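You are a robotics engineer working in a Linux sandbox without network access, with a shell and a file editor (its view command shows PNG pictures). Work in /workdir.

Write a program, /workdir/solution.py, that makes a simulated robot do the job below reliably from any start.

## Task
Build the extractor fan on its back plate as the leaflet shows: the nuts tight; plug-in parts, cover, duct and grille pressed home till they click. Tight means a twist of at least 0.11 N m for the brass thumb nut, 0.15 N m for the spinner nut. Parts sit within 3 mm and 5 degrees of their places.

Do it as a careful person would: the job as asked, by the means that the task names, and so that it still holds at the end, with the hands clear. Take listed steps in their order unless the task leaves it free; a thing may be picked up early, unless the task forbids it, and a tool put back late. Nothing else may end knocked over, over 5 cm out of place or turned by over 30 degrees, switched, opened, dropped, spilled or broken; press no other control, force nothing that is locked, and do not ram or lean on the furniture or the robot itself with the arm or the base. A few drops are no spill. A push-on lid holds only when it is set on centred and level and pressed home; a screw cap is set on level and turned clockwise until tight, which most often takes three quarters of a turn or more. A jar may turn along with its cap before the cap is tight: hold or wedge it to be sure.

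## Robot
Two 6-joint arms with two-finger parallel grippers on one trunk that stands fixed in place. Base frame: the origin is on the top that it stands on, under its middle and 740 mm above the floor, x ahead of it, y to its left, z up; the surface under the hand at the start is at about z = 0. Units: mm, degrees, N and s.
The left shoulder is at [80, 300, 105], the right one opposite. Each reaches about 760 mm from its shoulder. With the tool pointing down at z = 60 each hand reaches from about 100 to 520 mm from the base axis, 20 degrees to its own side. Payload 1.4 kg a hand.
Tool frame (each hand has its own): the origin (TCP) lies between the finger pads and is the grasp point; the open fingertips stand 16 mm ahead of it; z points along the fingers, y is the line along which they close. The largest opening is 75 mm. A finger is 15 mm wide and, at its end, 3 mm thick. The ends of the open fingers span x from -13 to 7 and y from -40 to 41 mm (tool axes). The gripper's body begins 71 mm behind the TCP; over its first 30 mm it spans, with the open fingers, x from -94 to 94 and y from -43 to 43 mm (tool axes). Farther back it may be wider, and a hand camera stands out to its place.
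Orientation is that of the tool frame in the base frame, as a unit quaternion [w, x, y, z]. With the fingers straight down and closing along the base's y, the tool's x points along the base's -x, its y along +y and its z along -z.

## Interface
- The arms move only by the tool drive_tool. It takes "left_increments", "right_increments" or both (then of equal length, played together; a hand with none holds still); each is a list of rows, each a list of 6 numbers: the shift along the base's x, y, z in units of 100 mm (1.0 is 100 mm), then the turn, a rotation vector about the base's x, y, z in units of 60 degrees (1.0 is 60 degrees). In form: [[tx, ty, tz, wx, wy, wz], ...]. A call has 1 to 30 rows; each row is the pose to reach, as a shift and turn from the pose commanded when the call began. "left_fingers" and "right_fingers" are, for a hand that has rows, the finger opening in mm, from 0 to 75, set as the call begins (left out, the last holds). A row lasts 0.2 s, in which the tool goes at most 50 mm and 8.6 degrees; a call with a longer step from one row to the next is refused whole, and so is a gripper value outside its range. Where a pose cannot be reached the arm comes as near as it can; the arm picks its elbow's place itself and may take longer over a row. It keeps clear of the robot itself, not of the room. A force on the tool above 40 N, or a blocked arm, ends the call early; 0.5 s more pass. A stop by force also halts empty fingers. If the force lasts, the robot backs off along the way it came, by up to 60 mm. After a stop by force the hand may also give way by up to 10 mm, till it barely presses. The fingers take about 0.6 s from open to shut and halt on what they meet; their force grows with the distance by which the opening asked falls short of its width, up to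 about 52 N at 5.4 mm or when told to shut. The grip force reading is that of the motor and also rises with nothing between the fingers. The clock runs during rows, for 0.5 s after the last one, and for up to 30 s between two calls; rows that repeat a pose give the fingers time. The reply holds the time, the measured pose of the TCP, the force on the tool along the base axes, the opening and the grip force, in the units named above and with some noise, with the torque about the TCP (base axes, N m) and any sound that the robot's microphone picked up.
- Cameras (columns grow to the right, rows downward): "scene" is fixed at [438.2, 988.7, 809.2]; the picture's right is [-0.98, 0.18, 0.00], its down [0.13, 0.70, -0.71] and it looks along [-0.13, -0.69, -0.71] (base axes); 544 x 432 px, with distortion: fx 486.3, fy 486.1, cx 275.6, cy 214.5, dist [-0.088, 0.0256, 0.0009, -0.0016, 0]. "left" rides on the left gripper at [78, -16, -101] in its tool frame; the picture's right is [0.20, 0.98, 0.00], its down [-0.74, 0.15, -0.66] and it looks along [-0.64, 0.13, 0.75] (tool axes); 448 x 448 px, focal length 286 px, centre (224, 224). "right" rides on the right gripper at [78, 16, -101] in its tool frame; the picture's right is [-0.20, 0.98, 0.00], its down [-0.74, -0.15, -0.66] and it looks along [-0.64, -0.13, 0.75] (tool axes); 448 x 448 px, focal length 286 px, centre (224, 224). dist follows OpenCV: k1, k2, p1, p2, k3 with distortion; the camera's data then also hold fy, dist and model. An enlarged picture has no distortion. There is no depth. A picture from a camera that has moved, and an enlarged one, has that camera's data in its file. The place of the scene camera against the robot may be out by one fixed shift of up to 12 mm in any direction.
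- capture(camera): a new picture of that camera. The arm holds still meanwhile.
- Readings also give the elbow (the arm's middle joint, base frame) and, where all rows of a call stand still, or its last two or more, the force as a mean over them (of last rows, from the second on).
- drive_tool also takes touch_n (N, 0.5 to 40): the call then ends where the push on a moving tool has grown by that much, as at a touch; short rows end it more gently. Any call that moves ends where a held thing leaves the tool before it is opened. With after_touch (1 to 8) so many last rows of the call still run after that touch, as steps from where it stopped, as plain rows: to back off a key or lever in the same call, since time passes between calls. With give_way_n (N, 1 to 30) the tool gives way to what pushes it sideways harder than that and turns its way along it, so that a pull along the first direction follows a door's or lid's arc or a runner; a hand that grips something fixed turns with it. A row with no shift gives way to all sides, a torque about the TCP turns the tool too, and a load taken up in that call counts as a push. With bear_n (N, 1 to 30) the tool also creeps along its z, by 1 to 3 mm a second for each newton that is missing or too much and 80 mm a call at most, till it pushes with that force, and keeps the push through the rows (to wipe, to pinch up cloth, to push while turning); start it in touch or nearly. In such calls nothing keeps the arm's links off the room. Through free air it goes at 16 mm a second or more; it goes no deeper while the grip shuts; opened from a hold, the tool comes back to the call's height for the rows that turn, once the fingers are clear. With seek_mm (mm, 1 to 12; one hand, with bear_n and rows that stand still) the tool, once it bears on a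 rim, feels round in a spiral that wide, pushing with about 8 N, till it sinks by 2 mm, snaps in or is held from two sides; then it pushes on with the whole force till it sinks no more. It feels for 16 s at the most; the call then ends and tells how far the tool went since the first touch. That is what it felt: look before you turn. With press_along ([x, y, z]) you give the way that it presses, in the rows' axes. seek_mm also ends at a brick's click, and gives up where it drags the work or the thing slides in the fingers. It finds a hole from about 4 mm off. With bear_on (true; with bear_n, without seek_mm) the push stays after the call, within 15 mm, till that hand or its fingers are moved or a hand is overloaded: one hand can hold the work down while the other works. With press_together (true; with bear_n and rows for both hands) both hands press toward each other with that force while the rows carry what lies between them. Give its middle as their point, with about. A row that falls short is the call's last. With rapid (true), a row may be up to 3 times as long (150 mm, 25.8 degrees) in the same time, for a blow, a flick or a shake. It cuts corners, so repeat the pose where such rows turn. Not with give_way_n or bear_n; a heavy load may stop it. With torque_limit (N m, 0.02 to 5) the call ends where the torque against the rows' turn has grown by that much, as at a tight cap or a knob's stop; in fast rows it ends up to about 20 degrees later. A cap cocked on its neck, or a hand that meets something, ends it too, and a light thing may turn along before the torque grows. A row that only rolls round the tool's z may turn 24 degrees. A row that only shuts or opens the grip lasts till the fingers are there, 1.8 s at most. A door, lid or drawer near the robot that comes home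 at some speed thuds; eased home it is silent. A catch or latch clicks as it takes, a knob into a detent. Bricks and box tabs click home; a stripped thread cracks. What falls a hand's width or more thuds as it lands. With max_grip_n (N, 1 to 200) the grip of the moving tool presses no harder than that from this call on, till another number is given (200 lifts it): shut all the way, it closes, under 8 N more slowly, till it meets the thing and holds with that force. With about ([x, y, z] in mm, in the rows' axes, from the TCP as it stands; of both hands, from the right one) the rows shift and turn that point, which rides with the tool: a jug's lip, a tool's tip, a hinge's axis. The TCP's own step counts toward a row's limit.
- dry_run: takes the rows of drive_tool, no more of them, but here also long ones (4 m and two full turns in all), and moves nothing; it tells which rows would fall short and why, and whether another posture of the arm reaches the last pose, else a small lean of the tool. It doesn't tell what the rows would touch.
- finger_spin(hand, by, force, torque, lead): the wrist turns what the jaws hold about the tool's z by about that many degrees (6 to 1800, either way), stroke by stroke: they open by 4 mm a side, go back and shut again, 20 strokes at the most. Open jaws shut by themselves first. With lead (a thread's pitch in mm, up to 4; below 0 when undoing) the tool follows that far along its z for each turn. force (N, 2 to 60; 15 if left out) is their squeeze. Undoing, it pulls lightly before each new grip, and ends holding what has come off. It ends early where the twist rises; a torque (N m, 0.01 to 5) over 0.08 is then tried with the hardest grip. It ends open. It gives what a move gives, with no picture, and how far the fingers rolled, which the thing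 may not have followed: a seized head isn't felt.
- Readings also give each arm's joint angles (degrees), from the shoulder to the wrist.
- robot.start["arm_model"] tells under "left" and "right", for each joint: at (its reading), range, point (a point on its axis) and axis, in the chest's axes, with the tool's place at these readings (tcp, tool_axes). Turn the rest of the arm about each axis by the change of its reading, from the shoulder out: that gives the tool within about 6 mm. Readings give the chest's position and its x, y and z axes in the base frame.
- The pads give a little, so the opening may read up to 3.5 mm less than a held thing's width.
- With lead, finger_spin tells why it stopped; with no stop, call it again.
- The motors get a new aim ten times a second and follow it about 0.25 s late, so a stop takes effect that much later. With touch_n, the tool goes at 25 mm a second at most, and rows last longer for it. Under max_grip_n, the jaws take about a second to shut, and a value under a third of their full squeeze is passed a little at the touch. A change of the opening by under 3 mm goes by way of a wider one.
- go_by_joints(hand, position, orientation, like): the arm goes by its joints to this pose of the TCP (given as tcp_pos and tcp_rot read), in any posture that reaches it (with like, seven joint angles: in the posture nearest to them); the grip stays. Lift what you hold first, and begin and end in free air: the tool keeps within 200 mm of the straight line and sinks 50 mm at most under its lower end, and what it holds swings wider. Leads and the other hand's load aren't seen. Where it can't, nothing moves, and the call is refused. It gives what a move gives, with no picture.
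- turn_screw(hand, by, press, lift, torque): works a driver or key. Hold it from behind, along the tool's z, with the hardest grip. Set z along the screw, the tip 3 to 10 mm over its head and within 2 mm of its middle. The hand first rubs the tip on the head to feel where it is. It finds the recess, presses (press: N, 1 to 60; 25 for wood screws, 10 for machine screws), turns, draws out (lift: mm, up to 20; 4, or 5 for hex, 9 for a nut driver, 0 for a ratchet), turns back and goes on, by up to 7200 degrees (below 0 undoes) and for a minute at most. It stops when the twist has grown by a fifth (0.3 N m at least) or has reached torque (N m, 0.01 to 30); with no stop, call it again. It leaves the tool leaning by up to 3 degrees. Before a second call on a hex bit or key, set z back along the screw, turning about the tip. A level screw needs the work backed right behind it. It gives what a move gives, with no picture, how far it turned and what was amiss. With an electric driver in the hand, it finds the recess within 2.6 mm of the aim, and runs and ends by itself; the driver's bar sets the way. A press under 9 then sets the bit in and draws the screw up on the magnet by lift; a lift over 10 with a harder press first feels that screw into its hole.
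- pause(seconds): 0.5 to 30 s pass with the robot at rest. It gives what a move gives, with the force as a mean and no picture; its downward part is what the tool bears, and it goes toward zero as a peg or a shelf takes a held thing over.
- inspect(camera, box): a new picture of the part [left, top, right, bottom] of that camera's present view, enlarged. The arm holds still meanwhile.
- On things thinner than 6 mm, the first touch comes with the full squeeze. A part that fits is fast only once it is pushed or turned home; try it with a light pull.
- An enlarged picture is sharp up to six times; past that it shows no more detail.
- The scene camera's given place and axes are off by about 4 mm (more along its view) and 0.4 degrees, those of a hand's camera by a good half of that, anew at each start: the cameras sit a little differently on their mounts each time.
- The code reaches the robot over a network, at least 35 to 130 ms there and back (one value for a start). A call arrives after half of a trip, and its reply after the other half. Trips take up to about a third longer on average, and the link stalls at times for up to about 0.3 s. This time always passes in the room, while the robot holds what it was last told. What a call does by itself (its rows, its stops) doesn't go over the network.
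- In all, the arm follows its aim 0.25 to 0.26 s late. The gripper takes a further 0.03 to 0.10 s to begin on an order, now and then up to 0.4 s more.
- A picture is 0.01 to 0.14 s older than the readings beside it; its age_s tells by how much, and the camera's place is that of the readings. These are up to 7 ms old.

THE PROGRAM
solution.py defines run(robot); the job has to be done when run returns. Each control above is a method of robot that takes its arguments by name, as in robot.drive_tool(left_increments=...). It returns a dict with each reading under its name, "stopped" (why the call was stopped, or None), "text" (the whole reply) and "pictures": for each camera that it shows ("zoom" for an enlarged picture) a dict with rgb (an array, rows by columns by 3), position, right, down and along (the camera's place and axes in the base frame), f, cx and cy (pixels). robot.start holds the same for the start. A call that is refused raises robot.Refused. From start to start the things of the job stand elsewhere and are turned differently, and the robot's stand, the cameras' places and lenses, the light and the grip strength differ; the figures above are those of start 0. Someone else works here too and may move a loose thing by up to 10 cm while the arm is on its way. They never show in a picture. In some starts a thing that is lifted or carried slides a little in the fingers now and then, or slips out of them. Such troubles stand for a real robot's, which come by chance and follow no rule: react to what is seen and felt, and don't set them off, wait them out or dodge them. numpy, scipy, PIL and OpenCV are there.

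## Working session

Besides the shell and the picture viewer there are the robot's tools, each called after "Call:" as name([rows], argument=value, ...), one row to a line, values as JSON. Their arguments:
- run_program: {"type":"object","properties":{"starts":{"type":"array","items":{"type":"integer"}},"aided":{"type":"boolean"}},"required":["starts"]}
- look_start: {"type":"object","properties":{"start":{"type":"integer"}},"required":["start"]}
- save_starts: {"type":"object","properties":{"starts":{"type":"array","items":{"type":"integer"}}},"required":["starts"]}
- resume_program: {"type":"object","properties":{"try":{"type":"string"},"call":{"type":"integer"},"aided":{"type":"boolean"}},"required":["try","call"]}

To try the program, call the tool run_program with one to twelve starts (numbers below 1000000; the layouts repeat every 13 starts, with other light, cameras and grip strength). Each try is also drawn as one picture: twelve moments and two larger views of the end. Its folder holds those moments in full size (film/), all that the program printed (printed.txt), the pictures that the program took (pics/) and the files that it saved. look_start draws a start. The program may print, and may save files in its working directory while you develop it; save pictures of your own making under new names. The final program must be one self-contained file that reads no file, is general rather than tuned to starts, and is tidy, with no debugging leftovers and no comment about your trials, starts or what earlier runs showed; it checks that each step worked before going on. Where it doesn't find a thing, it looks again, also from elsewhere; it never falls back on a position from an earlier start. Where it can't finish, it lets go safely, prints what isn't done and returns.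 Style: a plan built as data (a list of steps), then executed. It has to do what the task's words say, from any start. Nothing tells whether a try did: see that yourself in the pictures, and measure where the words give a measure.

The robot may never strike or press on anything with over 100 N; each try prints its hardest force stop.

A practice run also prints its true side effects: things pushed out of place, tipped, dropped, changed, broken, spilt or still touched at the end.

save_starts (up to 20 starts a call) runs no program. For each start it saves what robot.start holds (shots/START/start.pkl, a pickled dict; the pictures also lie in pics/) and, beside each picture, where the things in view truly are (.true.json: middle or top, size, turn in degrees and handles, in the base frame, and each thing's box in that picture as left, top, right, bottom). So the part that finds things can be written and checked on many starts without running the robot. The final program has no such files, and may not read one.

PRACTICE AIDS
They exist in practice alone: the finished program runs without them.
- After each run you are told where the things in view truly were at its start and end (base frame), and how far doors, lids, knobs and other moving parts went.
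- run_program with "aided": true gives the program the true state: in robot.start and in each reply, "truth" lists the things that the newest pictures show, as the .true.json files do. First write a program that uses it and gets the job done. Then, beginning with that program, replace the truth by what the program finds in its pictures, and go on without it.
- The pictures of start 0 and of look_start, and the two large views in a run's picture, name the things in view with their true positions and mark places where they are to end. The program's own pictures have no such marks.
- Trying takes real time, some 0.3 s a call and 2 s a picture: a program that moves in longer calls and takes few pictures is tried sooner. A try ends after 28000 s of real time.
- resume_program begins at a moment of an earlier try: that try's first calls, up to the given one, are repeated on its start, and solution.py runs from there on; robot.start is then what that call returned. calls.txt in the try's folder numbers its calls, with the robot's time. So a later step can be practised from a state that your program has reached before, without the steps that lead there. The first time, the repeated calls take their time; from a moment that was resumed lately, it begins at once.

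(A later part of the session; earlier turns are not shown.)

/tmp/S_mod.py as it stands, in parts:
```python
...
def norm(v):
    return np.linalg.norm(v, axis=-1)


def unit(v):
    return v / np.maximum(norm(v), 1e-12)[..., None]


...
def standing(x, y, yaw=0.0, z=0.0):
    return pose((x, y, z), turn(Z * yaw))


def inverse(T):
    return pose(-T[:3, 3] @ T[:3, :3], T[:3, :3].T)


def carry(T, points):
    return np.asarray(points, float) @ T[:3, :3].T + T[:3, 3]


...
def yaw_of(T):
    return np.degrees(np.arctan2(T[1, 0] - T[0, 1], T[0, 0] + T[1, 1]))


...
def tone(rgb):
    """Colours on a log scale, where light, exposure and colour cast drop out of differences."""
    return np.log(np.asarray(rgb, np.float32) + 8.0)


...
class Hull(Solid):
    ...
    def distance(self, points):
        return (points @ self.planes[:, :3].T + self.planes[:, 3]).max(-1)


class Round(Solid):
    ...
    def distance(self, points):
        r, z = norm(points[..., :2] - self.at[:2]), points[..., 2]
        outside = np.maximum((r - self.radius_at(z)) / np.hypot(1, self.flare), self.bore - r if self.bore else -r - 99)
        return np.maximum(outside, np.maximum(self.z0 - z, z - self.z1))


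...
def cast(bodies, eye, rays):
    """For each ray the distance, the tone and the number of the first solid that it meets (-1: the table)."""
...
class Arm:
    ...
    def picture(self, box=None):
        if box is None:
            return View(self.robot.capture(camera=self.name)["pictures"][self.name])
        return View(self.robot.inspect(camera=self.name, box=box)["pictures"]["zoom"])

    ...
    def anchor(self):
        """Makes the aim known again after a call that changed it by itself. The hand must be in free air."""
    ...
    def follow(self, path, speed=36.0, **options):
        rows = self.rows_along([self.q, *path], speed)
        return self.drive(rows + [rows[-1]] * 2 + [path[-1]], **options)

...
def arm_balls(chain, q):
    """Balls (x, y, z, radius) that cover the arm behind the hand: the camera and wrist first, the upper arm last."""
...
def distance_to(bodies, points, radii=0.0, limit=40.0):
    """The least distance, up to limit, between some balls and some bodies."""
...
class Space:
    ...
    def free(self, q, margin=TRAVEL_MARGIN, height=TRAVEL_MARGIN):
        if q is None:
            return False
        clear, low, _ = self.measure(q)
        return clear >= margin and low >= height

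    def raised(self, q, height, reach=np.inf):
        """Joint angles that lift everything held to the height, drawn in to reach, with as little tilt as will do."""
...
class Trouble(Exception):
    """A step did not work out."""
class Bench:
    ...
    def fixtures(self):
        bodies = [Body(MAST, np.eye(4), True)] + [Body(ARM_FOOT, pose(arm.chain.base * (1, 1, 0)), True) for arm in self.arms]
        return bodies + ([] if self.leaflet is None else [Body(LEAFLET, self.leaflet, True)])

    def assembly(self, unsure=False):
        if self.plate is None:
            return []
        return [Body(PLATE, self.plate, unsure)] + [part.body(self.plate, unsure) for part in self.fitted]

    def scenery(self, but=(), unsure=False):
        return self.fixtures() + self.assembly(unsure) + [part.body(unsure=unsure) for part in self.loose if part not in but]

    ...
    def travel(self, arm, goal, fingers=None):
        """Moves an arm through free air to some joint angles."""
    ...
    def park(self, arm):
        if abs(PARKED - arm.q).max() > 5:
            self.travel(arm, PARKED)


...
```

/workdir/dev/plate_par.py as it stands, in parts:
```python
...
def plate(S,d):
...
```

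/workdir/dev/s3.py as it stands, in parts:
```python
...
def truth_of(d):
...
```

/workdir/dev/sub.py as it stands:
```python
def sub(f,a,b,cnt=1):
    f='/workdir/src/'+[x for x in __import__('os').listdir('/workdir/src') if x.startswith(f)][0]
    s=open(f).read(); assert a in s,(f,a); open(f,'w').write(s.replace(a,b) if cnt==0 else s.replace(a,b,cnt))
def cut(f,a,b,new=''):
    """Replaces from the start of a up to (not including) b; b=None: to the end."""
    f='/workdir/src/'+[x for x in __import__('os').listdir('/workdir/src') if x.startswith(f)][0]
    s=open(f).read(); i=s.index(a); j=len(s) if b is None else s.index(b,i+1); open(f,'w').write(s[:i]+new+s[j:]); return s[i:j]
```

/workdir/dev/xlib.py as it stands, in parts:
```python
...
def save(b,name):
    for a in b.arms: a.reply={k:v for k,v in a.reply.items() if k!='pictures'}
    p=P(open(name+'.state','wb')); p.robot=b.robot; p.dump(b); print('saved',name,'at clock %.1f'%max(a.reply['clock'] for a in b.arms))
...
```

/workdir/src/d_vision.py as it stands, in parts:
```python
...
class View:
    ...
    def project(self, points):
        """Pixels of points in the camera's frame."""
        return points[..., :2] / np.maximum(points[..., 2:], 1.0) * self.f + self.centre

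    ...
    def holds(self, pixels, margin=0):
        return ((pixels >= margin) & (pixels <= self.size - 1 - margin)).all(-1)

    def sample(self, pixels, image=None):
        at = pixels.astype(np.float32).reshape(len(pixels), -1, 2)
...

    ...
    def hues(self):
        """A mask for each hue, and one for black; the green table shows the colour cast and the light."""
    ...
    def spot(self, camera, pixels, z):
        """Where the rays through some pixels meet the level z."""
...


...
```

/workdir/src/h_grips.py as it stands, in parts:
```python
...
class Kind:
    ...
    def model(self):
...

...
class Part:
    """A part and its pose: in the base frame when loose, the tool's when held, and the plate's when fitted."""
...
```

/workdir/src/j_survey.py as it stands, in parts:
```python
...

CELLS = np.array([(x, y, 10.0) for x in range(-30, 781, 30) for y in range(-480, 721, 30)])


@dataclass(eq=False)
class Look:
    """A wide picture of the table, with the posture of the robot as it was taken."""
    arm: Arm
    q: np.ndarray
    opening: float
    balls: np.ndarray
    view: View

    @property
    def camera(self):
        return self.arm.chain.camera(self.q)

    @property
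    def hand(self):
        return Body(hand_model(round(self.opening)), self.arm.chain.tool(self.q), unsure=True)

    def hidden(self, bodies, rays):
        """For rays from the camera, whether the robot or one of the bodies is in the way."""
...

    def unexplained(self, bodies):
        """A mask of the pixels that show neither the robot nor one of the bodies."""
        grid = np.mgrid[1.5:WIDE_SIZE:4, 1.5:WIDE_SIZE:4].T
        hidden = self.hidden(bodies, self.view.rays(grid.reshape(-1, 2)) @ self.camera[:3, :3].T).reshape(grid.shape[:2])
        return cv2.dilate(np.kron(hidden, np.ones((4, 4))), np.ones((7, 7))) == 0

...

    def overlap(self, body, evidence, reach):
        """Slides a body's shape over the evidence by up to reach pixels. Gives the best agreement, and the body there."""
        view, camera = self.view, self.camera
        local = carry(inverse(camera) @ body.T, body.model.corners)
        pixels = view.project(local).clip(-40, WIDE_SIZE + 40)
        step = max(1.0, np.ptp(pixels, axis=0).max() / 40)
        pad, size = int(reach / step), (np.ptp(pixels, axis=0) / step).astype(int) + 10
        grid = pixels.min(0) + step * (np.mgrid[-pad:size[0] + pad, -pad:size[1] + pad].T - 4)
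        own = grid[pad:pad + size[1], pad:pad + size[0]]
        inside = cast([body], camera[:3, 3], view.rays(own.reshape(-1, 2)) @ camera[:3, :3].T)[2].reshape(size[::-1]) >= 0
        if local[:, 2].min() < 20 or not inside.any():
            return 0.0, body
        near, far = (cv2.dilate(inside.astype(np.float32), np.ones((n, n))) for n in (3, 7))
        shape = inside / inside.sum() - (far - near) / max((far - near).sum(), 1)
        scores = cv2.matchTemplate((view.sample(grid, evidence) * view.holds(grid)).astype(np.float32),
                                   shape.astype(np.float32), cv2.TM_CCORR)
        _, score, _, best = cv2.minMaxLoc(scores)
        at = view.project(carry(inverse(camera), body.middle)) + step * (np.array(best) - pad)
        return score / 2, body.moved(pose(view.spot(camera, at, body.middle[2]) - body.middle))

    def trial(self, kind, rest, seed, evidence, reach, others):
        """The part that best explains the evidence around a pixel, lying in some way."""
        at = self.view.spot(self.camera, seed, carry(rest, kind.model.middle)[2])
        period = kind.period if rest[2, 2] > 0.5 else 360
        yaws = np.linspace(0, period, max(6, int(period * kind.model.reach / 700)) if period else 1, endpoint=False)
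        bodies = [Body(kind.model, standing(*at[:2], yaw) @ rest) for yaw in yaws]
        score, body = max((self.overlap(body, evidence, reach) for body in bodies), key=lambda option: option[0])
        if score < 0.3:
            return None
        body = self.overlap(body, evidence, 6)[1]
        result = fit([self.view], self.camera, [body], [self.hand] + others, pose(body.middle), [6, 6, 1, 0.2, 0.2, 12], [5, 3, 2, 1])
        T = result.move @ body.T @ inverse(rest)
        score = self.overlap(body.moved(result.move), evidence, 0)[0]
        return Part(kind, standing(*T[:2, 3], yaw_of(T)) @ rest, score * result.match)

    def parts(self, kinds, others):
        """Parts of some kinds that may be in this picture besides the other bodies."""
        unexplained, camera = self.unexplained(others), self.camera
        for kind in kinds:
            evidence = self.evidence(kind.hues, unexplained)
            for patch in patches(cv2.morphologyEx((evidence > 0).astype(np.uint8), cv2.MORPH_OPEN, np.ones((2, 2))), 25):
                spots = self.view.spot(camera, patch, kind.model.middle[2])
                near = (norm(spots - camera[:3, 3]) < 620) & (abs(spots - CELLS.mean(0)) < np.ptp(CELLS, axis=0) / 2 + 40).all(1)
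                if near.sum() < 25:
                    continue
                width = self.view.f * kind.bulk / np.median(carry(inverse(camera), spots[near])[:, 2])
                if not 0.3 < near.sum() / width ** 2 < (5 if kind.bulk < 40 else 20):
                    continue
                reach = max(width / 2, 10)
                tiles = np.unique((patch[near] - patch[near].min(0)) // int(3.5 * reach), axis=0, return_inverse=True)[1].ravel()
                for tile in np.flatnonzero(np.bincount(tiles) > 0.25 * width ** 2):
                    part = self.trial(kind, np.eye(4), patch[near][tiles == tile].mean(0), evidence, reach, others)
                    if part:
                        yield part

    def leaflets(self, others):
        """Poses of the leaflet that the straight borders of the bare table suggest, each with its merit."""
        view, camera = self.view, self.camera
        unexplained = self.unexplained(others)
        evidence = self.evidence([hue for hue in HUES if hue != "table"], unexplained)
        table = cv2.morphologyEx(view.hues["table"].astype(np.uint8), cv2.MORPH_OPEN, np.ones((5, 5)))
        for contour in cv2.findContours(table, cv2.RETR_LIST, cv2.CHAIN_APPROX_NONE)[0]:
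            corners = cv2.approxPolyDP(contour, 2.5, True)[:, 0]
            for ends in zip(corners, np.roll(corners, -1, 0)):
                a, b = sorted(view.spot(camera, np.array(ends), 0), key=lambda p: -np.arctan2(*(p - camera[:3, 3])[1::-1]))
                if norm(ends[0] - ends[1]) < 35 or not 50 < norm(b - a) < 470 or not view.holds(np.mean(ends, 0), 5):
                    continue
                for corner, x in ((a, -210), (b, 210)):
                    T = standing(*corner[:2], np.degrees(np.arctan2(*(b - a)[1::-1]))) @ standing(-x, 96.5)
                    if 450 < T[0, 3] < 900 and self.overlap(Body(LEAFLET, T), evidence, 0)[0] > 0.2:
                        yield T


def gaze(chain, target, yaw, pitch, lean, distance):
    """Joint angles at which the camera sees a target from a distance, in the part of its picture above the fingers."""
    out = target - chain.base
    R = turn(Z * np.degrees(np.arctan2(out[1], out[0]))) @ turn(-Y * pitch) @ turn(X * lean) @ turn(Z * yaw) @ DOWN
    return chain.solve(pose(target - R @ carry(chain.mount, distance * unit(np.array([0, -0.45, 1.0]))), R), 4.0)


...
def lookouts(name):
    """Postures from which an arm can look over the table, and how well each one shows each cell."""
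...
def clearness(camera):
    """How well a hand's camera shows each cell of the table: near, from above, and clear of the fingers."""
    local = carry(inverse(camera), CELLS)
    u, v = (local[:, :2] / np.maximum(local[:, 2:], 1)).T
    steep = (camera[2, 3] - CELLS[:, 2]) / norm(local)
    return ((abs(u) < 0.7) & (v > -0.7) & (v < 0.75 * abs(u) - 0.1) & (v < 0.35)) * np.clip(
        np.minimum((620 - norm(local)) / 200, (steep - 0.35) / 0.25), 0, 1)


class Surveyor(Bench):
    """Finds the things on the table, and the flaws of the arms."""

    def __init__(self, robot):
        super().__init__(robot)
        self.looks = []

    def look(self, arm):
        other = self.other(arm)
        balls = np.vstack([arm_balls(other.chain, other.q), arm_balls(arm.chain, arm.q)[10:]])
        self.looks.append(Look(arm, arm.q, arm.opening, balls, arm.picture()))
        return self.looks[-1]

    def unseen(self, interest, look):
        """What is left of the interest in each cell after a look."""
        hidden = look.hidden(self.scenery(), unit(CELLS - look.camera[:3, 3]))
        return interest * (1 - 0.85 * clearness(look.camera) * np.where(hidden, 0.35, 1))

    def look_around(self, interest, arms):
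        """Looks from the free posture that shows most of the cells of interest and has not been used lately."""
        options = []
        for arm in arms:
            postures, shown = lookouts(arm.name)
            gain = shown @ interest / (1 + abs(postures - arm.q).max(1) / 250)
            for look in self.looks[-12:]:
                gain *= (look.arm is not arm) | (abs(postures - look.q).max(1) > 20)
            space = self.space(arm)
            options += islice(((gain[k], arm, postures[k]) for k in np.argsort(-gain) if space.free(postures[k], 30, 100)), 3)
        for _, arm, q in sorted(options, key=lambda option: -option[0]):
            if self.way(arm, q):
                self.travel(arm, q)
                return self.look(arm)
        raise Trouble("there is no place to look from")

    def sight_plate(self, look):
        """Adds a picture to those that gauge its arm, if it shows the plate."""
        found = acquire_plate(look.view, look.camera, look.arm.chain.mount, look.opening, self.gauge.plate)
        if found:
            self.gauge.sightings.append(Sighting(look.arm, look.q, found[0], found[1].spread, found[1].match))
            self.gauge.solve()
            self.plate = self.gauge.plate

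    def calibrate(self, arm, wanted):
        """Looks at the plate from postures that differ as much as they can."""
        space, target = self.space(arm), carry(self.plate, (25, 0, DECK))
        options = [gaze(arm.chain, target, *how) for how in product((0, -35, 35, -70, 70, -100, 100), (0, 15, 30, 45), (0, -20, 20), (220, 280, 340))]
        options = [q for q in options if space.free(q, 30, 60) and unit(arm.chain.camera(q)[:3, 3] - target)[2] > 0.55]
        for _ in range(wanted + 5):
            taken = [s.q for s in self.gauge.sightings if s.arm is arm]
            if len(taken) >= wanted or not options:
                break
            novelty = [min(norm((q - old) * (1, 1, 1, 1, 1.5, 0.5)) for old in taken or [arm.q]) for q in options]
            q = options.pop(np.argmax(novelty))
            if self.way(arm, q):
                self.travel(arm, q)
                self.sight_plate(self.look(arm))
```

```bash
cd /workdir; python - <<'EOF'
import sys; sys.path.insert(0,'dev')
from sub import *
sub('j','''CELLS = np.array([(x, y, 10.0) for x in range(-30, 781, 30) for y in range(-480, 721, 30)])
''','''CELLS = np.array([(x, y, 10.0) for x in range(-30, 781, 30) for y in range(-480, 721, 30)])
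LEAFLET_FACE = np.array([(x, -96.5 + 151.5 * s, 265 * s) for x in range(-205, 206, 10) for s in np.linspace(0.01, 0.99, 30)])
LIKELY, SURE = 0.3, 0.5


def around(point, spread):
    """A weight for each cell that falls off with the distance from a point."""
    return np.exp(-0.5 * (norm((CELLS - point)[:, :2]) / spread) ** 2)
''')
sub('j','''    view: View

    @property
    def camera''','''    view: View = None

    @property
    def camera''')
sub('j','''    def unexplained(self, bodies):''','''    def shows(self, bodies):
        """How well each cell of the table is shown."""
        return clearness(self.camera) * np.where(self.hidden(bodies, unit(CELLS - self.camera[:3, 3])), 0.25, 1)

    def unexplained(self, bodies):''')
sub('j','''    def overlap(self, body, evidence, reach):''','''    def bare(self, body, unexplained):
        """The share of a body in whose place the picture shows the bare table."""
        local = carry(inverse(self.camera) @ body.T, body.model.cloud)
        pixels = self.view.project(local)
        pixels = pixels[self.view.holds(pixels) & (local[:, 2] > 20)].round().astype(int)
        size = 2 * int(5 * self.view.f / norm(local.mean(0))) + 3
        table = cv2.erode(self.view.hues["table"].astype(np.uint8), np.ones((size, size))) & unexplained
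        return table[pixels[:, 1], pixels[:, 0]].sum() / len(local)

    def overlap(self, body, evidence, reach):''')
sub('j','''        return Part(kind, standing(*T[:2, 3], yaw_of(T)) @ rest, score * result.match)
''','''        nearness = min(1, 1.1 - norm(at - self.camera[:3, 3]) / 2500)
        return Part(kind, standing(*T[:2, 3], yaw_of(T)) @ rest, score * result.match * nearness)
''')
sub('j','''    def parts(self, kinds, others):
        """Parts of some kinds that may be in this picture besides the other bodies."""
        unexplained, camera = self.unexplained(others), self.camera
        for kind in kinds:''','''    def parts(self, kinds, others, unexplained):
        """Parts of some kinds that may be in this picture besides the other bodies."""
        camera = self.camera
        for kind in kinds:''')
cut('j','    def leaflets(self, others):','def gaze(','''    def leaflets(self):
        """Poses of the leaflet that the straight borders of the bare table suggest."""
        view, camera = self.view, self.camera
        table = cv2.morphologyEx(view.hues["table"].astype(np.uint8), cv2.MORPH_OPEN, np.ones((5, 5)))
        for contour in cv2.findContours(table, cv2.RETR_LIST, cv2.CHAIN_APPROX_NONE)[0]:
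            corners = cv2.approxPolyDP(contour, 2.5, True)[:, 0]
            for ends in zip(corners, np.roll(corners, -1, 0)):
                a, b = sorted(view.spot(camera, np.array(ends), 0), key=lambda p: -np.arctan2(*(p - camera[:3, 3])[1::-1]))
                if norm(ends[0] - ends[1]) > 35 and 50 < norm(b - a) < 470 and view.holds(np.mean(ends, 0), 5):
                    for corner, x in ((a, -210), (b, 210)):
                        yield standing(*corner[:2], np.degrees(np.arctan2(*(b - a)[1::-1]))) @ standing(-x, 96.5)

    def printed(self, others, leaflets):
        """For each pose of the leaflet, how much of its face shows print rather than a plain surface or the table."""
        blue = tone(self.view.smooth[..., 2])
        busy = cv2.blur(abs(blue - cv2.blur(blue, (7, 7))), (15, 15)) > 0.03
        evidence = np.where(self.view.hues["table"], -2, np.where(busy, 1, -0.5)) * self.unexplained(others)
        local = np.array([carry(inverse(self.camera) @ T, LEAFLET_FACE) for T in leaflets])
        pixels = self.view.project(local)
        return (self.view.sample(pixels, evidence.astype(np.float32)) * self.view.holds(pixels) * (local[..., 2] > 20)).mean(1)


''')
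sub('j','np.minimum((620 - norm(local)) / 200, (steep - 0.35) / 0.25)','np.minimum((640 - norm(local)) / 340, (steep - 0.35) / 0.3)')
cut('j','class Surveyor(Bench):','    def sight_plate','''class Surveyor(Bench):
    """Finds the things on the table, and the flaws of the arms."""

    def __init__(self, robot):
        super().__init__(robot)
        self.looks, self.unseen = [], np.ones(len(CELLS))

    def outlook(self, arm, q, opening):
        other = self.other(arm)
        return Look(arm, q, opening, np.vstack([arm_balls(other.chain, other.q), arm_balls(arm.chain, q)[10:]]))

    def look(self, arm):
        look = replace(self.outlook(arm, arm.q, arm.opening), view=arm.picture())
        self.looks.append(look)
        self.unseen *= 1 - 0.85 * look.shows(self.fixtures())
        return look

    def interest(self):
        """How much each cell is worth a look: where a part may be, and most where one has been seen badly."""
        reach = np.min([norm(CELLS - arm.chain.base) for arm in self.arms], 0)
        chance = np.clip((780 - reach) / 100, 0, 1)
        if self.plate is not None:
            chance *= 0.1 + around(self.plate[:3, 3], 300)
        chance *= np.min([body.model.distance(carry(inverse(body.T), CELLS)) for body in self.fixtures()], 0) > 10
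        return self.unseen * (chance + sum(150 * (1 - part.merit) ** 4 * around(part.T[:3, 3], 25) for part in self.loose))

    def look_around(self, interest, arms):
        """Looks from the free posture that shows most of the cells of interest and has not been used lately."""
        options = []
        for arm in arms:
            postures, shown = lookouts(arm.name)
            ease = 1 / (1 + abs(postures - arm.q).max(1) / 300)
            for look in self.looks[-12:]:
                ease *= (look.arm is not arm) | (abs(postures - look.q).max(1) > 20)
            space = self.space(arm)
            for k in islice((k for k in np.argsort(-ease * (shown @ interest)) if space.free(postures[k], 30, 100)), 25):
                options.append((ease[k] * self.outlook(arm, postures[k], 10).shows(self.fixtures()) @ interest, arm, postures[k]))
        for _, arm, q in sorted(options, key=lambda option: -option[0]):
            if self.way(arm, q):
                self.travel(arm, q, None if arm.held else 10)
                return self.look(arm)
        raise Trouble("there is no place to look from")

    def lacking(self, kind):
        """How many parts of a kind are neither fitted, nor held, nor seen well."""
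        sure = [part for part in self.loose if part.merit >= SURE] + self.fitted + [arm.held for arm in self.arms if arm.held]
        return kind.count - sum(part.kind is kind for part in sure)

    def notice(self, look):
        """Brings the list of loose parts up to date with a look."""
        others = self.fixtures() + self.assembly(True) + [arm.held.body(arm.tool, True) for arm in self.arms if arm.held]
        unexplained, eye = look.unexplained(others), look.camera[:3, 3]
        for part in self.loose:
            bare = look.bare(part.body(), unexplained)
            if part.merit >= SURE > part.merit * (1 - bare) ** 2:
                self.unseen = np.maximum(self.unseen, 3 * around(part.T[:3, 3], 70))
            part.merit *= (1 - bare) ** 2
        kinds = [kind for kind in KINDS.values() if sum(part.kind is kind for part in self.fitted) < kind.count]
        old, self.loose = self.loose, []
        for part in sorted(old + list(look.parts(kinds, others, unexplained)), key=lambda part: -part.merit):
            body, better = part.body(), [other.body() for other in self.loose]
            if part.merit < LIKELY or distance_to(better, carry(body.T, body.model.cloud)) < 0:
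                continue
            if part in old or part.merit > 0.7 or cast(better, eye, unit(body.middle - eye)[None])[2][0] < 0:
                self.loose.append(part)

    def search(self, wanted, tries):
        """Looks around, so many times at the most, for as long as something is wanted."""
        for _ in range(tries):
            if not wanted():
                break
            self.notice(self.look_around(self.interest(), self.arms))

    def find(self, kind):
        """The loose parts of a kind, the one that was seen best first."""
        def found():
            return sorted((part for part in self.loose if part.kind is kind and part.merit >= SURE), key=lambda part: -part.merit)

        self.search(lambda: not found(), 30)
        if not found():
            raise Trouble(f"no {kind.name} is to be seen")
        return found()

    def find_leaflet(self):
        """Puts the leaflet where all looks so far agree with it best, if they show enough of it."""
        self.leaflet = None
        leaflets = [T for look in self.looks for T in look.leaflets() if 450 < T[0, 3] < 950]
        if leaflets:
            merits = sum(look.printed(self.scenery(unsure=True), leaflets) for look in self.looks)
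            if merits.max() > 1.0:
                self.leaflet = leaflets[merits.argmax()]

''')
s=open('src/j_survey.py').read()
s=s.replace("                self.travel(arm, q)\n                self.sight_plate(self.look(arm))\n","""                self.travel(arm, q)
                self.sight_plate(self.look(arm))

    def survey(self):
        \"\"\"Finds the plate, the leaflet and the parts, keeping out of the room that has not been seen yet.\"\"\"
        for arm in self.arms:
            arm.anchor()
            arm.follow([self.space(arm).raised(arm.q, 140, 300), PARKED], fingers=10)
        for _ in range(25):
            if self.plate is None:
                self.sight_plate(self.look_around(self.interest() * (0.2 + around(400 * X, 200)), self.arms))
        if self.plate is None:
            raise Trouble("the back plate is not to be seen")
        for arm in self.arms:
            self.park(self.other(arm))
            self.calibrate(arm, 3)
        for _ in range(8):
            self.find_leaflet()
            if self.leaflet is None:
                self.look_around(self.interest() * (CELLS[:, 0] > 450), self.arms)
        self.unknown = [LOW_AIR]
        for arm, views in ((self.right, 5), (self.left, 6)):
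            self.park(self.other(arm))
            self.calibrate(arm, views)
        self.find_leaflet()
        for look in self.looks:
            self.notice(look)
        self.search(lambda: any(self.lacking(kind) > 0 for kind in KINDS.values()), 20)
        self.unknown = []
""")
s=s.replace("""        for _ in range(8):
            self.find_leaflet()
            if self.leaflet is None:
                self.look_around(""","""        for _ in range(8):
            self.find_leaflet()
            if self.leaflet is not None:
                break
            self.look_around(""")
open('src/j_survey.py','w').write(s)
EOF
cat > dev/s5.py <<'EOF'
from s3 import *
def score(b,tr):
    out=[]
    for n in tr:
        c=[p for p in b.loose if p.kind is n.kind and norm(p.T[:2,3]-n.T[:2,3])<25]
        out.append('%s:%s'%(n.kind.name[:3],'MISSING' if not c else '%.2f/%.0f'%(c[0].merit,norm(c[0].T[:2,3]-n.T[:2,3]))))
    bad=[p for p in b.loose if not any(p.kind is n.kind and norm(p.T[:2,3]-n.T[:2,3])<25 for n in tr)]
    return ' '.join(out)+' | FALSE '+' '.join('%s %.2f (%d %d)'%(p.kind.name,p.merit,*p.T[:2,3]) for p in bad)
if __name__=='__main__':
  for d in sorted(glob.glob('/workdir/runs/03[23]_start1*'))[int(sys.argv[1]):int(sys.argv[2])]:
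    b,tr=truth_of(d); t=time.time(); leaf=b.leaflet; b.unseen=np.ones(len(CELLS)); b.find_leaflet(); t1=time.time()-t
    for look in b.looks: b.notice(look)
    print(d[-8:],b.layout,gap(leaf,b.leaflet)[[0,1,5]].round(),'%.1fs %.1fs'%(t1,time.time()-t),score(b,tr))
EOF
cd dev;  (python s5.py 0 7 > /tmp/a.txt &  python s5.py 7 13 > /tmp/b.txt; wait); cat /tmp/a.txt /tmp/b.txt
```

```text
start104 0 [4. 1. 1.] 4.6s 29.7s gro:0.70/1 gro:0.80/1 gro:0.81/3 mot:0.59/0 imp:0.78/6 thu:0.76/1 thu:0.82/3 thu:0.75/1 spi:0.84/3 cap:0.68/2 tim:0.89/1 dam:0.83/3 cov:0.86/4 duc:0.80/1 gri:0.82/1 | FALSE 
start105 1 [2. 1. 1.] 5.5s 32.5s gro:0.89/2 mot:0.54/4 imp:0.77/3 thu:0.85/3 thu:0.75/1 thu:0.81/2 spi:0.75/3 cap:0.69/6 tim:0.83/3 dam:0.88/2 cov:0.78/3 duc:0.92/0 gri:0.74/0 gro:0.86/1 | FALSE 
start106 2 [6. 3. 1.] 4.8s 33.0s gro:0.82/1 gro:0.84/1 mot:MISSING imp:0.82/2 thu:0.78/1 thu:0.74/2 thu:0.74/1 spi:0.85/1 cap:0.69/2 tim:0.73/2 dam:0.74/1 cov:0.36/2 duc:0.90/2 gri:0.71/2 gro:0.79/7 | FALSE 
start107 3 [ 5. -1.  0.] 4.1s 28.0s gro:0.87/6 gro:0.85/5 mot:0.55/2 imp:0.87/2 thu:0.62/1 thu:0.76/1 spi:0.82/2 cap:0.64/6 tim:0.70/4 dam:0.61/3 cov:0.83/1 duc:0.89/5 gro:0.80/2 thu:0.78/2 gri:0.91/0 | FALSE 
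start108 4 [ 3.  2. -0.] 5.6s 28.0s gro:0.94/2 gro:0.87/2 gro:0.83/1 mot:0.65/3 imp:0.65/5 thu:0.70/4 thu:0.79/3 cap:0.66/4 tim:0.74/3 dam:0.65/1 cov:0.81/1 duc:0.90/2 gri:0.92/2 thu:0.64/3 spi:0.66/4 | FALSE 
start109 5 [ 3. -1.  0.] 4.3s 27.9s gro:0.88/1 gro:0.85/2 gro:0.93/0 mot:0.80/1 imp:0.74/1 thu:0.78/1 thu:0.79/1 thu:0.80/0 spi:0.81/3 tim:0.88/0 dam:0.85/3 cov:0.82/3 duc:0.87/1 gri:0.50/1 cap:0.72/2 | FALSE 
start110 6 [-0.  5. -0.] 4.4s 27.0s gro:0.74/2 gro:0.87/5 gro:0.67/4 mot:0.59/0 imp:0.71/6 thu:0.90/1 thu:0.81/2 thu:0.76/3 spi:0.91/1 tim:0.77/5 dam:0.77/4 cov:0.89/3 duc:0.88/3 gri:0.81/4 cap:0.39/3 | FALSE 
start111 7 [11. -1. -2.] 5.0s 30.5s gro:0.87/4 gro:0.92/2 gro:0.90/2 mot:0.59/3 imp:0.90/2 thu:0.77/1 thu:0.75/2 thu:0.74/1 spi:0.76/2 cap:0.47/5 tim:0.72/5 cov:0.30/16 duc:0.90/3 gri:0.88/4 dam:0.71/5 | FALSE 
start112 8 [3. 6. 0.] 6.1s 29.6s gro:0.87/3 gro:0.81/4 gro:0.89/2 mot:0.57/6 imp:0.86/2 thu:0.74/4 thu:0.76/4 thu:0.42/3 spi:0.92/1 cap:0.78/5 tim:0.83/2 dam:0.75/3 cov:0.90/3 duc:0.90/3 gri:0.65/2 | FALSE 
start113 9 [ 4.  2. -0.] 5.1s 30.8s gro:0.87/3 gro:0.86/1 gro:0.87/2 mot:0.53/3 imp:0.84/1 thu:0.81/1 thu:0.79/3 thu:0.84/2 spi:0.95/1 cap:0.68/3 tim:0.81/1 dam:0.87/2 cov:0.79/3 duc:0.89/3 gri:0.84/2 | FALSE 
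start114 10 [ 4. -0. -0.] 4.6s 33.5s gro:0.73/3 gro:0.86/1 gro:0.88/1 mot:0.60/1 imp:0.69/1 thu:0.77/0 thu:0.84/1 thu:0.72/1 spi:0.86/1 cap:0.73/1 tim:0.84/2 dam:0.83/2 cov:0.76/3 duc:0.84/5 gri:0.82/2 | FALSE 
start115 11 [7. 5. 1.] 7.8s 38.5s gro:0.82/2 gro:0.80/7 gro:0.91/2 mot:0.50/7 imp:0.74/6 thu:0.75/2 thu:0.65/1 thu:0.93/1 cap:0.74/6 tim:0.80/6 dam:0.71/5 cov:0.85/7 duc:0.90/2 gri:0.56/3 spi:0.80/5 | FALSE 
start116 12 [ 5. -1.  0.] 3.7s 30.7s gro:0.88/1 gro:0.84/2 gro:0.80/4 mot:0.68/3 imp:0.74/1 thu:0.88/2 thu:0.84/1 thu:0.79/1 cap:0.74/2 tim:0.75/4 dam:0.53/2 cov:0.74/4 duc:0.76/2 gri:0.92/3 spi:0.79/1 | FALSE 
```

```bash
cd /workdir; ls pics | head -30; ls runs/032_start104/pics/052_right.png; python - <<'EOF'
from PIL import Image
im=Image.open('/workdir/runs/032_start104/pics/052_right.png').rotate(180).crop((0,130,330,448)).resize((1320,1272),Image.LANCZOS); im.save('/tmp/o.png')
EOF
```

```text
runs/032_start104/pics/052_right.png
```

View /tmp/o.png

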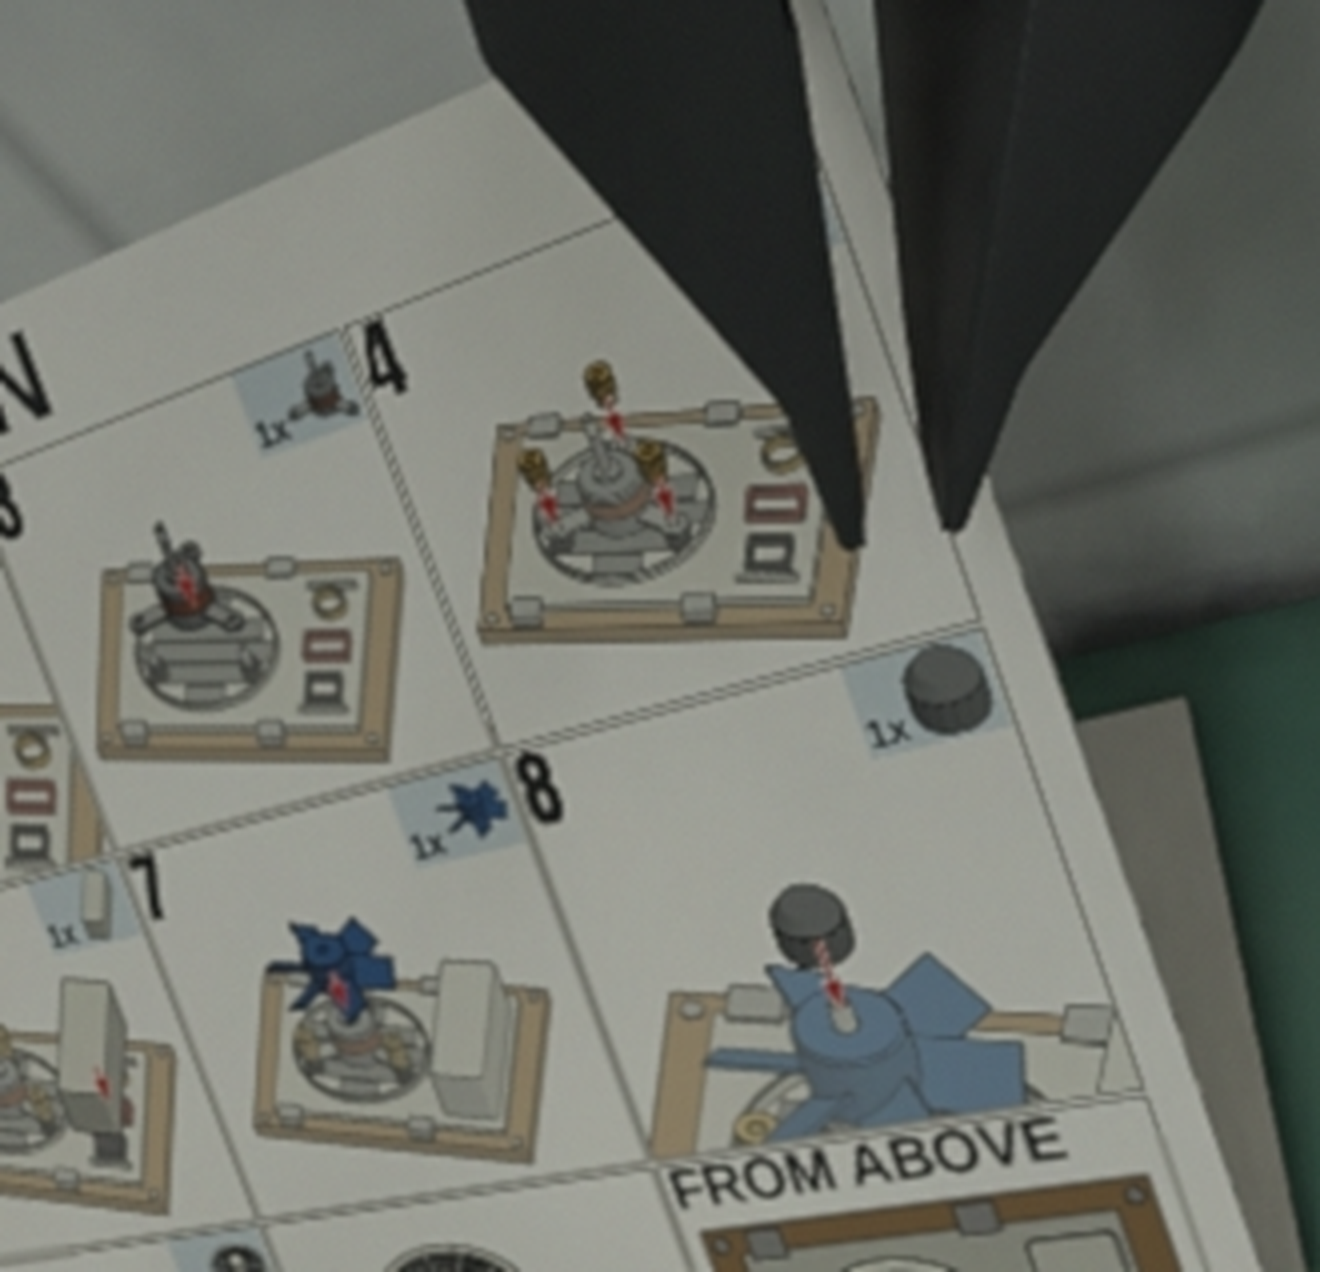

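```bash
cd /workdir; ls runs/030_start4 runs/031* | grep -v '^d[0-9]' | head -60; tail -n 45 runs/030_start4/printed.txt | cut -c1-220
```

```text
runs/030_start4:
calls.txt
done0.state
done1.state
done11.state
done2.state
done3.state
film
film.png
held0.state
held1.state
held11.state
held12.state
held2.state
held3.state
in12.state
pics
printed.txt
pulses.txt
solution.py

runs/031_start0:
calls.txt
done13.state
done14.state
done8.state
film
film.png
held13.state
held14.state
held8.state
pics
printed.txt
pulses.txt
solution.py

runs/031_start4:
calls.txt
done13.state
done14.state
film
film.png
held13.state
held14.state
pics
printed.txt
pulses.txt
solution.py

runs/031_start6:
calls.txt
done7.state
done8.state
done9.state
film
film.png
held7.state
held8.state
held9.state
pics
 2   157s lowered  m 0.89 0.79 hand [-1.72  0.32 18.01] rel [ 0.08  0.18 21.94] lean [0.3 0.4] yaw -0.3 F [-4.1, 0.4, 0.4]
 3   160s pushed   m 0.90 0.94 hand [-1.64  0.31 17.91] rel [ 0.8  -0.1  13.22] lean [-0.2 -0.4] yaw -0.3 F [0.6, 0.6, 3.3]
 4   163s laid     m 0.87 0.88 hand [-1.52  0.32 17.69] rel [0.51 0.11 0.11] lean [-0.3 -0.4] yaw -0.4 F [2.8, -0.2, 8.2]
saved done0 at clock 170.6
[([424.0, 220.0, 23.0], 91.0, 0), ([439.0, 341.0, 5.0], 10.0, 0), ([379.0, 416.0, 5.0], 18.0, 0)]
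grommet clock 184.4 w 14.9 tilt 0
saved held1 at clock 184.4
 5   190s start    m 0.89 0.70 hand [-0.23  0.21 18.68] rel [ 0.36 -1.48 35.14] lean [0.2 0.3] yaw 0.4 F [1.5, -0.3, 0.9]
 6   202s lowered  m 0.90 0.72 hand [-0.13  0.22 18.6 ] rel [-0.61 -0.88 21.11] lean [1.1 0.4] yaw 0.6 F [-1.7, -0.4, 1.1]
 7   205s pushed   m 0.92 0.90 hand [-0.22  0.22 18.5 ] rel [-0.39 -0.93 14.11] lean [-2.3  0.7] yaw 0.7 F [4.7, -1.2, 1.2]
 8   208s laid     m 0.90 0.91 hand [-0.14  0.17 18.3 ] rel [-0.54 -0.72  0.61] lean [-1.   0.2] yaw 0.6 F [-0.2, 0.1, 5.8]
saved done1 at clock 215.2
[([424.0, 220.0, 23.0], 91.0, 0), ([357.0, 258.0, 23.0], -51.0, 0), ([379.0, 416.0, 5.0], 18.0, 0)]
grommet clock 230.2 w 14.0 tilt 0
saved held2 at clock 230.2
 9   239s start    m 0.91 0.76 hand [ 0.07  0.23 17.71] rel [ 0.7   0.06 35.01] lean [-0.6  0.6] yaw -0.0 F [-0.8, 0.1, 0.2]
10   253s lowered  m 0.92 0.80 hand [-0.01  0.29 17.77] rel [ 0.33  0.11 22.27] lean [-0.  -0.6] yaw 0.3 F [-2.6, 0.8, 0.2]
11   256s pushed   m 0.93 0.95 hand [-0.03  0.24 17.69] rel [ 0.67  0.15 13.9 ] lean [-1.2  0.9] yaw 0.2 F [0.1, 1.0, 2.8]
12   260s laid     m 0.91 0.87 hand [ 0.    0.31 17.71] rel [0.48 0.39 0.27] lean [-0.3 -0.5] yaw 0.1 F [1.9, -0.5, 8.0]
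saved done2 at clock 266.6
[([424.0, 220.0, 23.0], 91.0, 0), ([357.0, 258.0, 23.0], -51.0, 0), ([358.0, 182.0, 23.0], 127.0, 0)]
motor clock 287.1 w 41.0 tilt 0
saved held3 at clock 287.1
13   295s start    m 0.95 0.73 hand [ 0.04  0.39 32.75] rel [-0.07 -0.97 29.93] lean [ 0.7 -0.2] yaw -0.6 F [2.8, -1.1, -1.0]
14   308s lowered  m 0.96 0.70 hand [ 0.12  0.31 32.76] rel [-0.4  -0.45  9.06] lean [0.1 1.2] yaw 0.1 F [2.1, -0.2, 0.3]
15   310s pushed   m 0.93 0.74 hand [-0.15  0.32 33.03] rel [-1.05  0.26  0.06] lean [0.4 0.5] yaw -0.0 F [5.9, -1.3, 0.2]
16   314s laid     m 0.92 0.77 hand [-0.1   0.32 32.95] rel [-0.94  0.46 -0.42] lean [0.3 0. ] yaw -0.0 F [4.0, -1.3, 5.8]
saved done3 at clock 321.1
[([424.0, 220.0, 23.0], 91.0, 0), ([357.0, 258.0, 23.0], -51.0, 0), ([358.0, 182.0, 23.0], 127.0, 0), ([392.0, 221.0, 59.0], -90.0, 0), ([280.0, 68.0, 16.0], 81.0, 0)]
impeller clock 340.8 w 38.8 tilt -15
saved held11 at clock 340.8
17   345s start    m 0.94 0.83 hand [ 6.99 -0.19 38.85] rel [ 2.71 -0.11 49.99] lean [-0.6  0.6] yaw -0.9 F [-0.3, -0.4, -1.1]
18   364s lowered  m 0.94 0.80 hand [ 7.03 -0.19 38.81] rel [ 0.21 -0.18 37.34] lean [-1.   0.8] yaw 0.1 F [-0.3, 1.4, 0.3]
19   367s pushed   m 0.94 0.89 hand [ 6.96 -0.2  38.86] rel [ 0.61 -0.46 30.14] lean [-1.   0.7] yaw 0.1 F [5.3, -0.8, 1.3]
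20   372s f3       m 0.94 0.75 hand [ 7.07 -0.14 38.72] rel [ 0.66 -0.87  1.31] lean [-0.5  0.4] yaw 0.3 F [4.6, -0.9, 7.7]
21   375s f6       m 0.94 0.78 hand [ 7.15 -0.16 38.7 ] rel [ 0.61 -0.73  1.27] lean [-0.4  0.4] yaw 0.2 F [2.3, -0.2, 12.7]
22   378s f9       m 0.94 0.80 hand [ 7.29 -0.12 38.6 ] rel [ 0.71 -0.59  1.3 ] lean [-0.4  0.4] yaw 0.3 F [2.4, -0.7, 15.4]
saved done11 at clock 386.1
[([380.0, 220.0, 71.0], -150.0, 0)]
spinner nut clock 440.1 w 24.5 tilt -15
saved held12 at clock 440.1
23   445s start    m 0.94 0.90 hand [ 1.94  0.36 20.06] rel [ 1.15 -0.88 22.81] lean [0.3 0.4] yaw -0.2 F [2.1, -1.4, 1.8]
24   459s lowered  m 0.95 0.91 hand [ 1.94  0.37 20.04] rel [-0.4  -0.09 10.58] lean [0.2 0.7] yaw -0.6 F [-3.6, 0.7, -0.3]
25   462s pushed   m 0.94 0.92 hand [ 1.92  0.38 20.03] rel [-1.63 -0.09  7.11] lean [0.2 0.4] yaw -0.3 F [2.4, -1.9, 10.2]
saved in12 at clock 461.8
```

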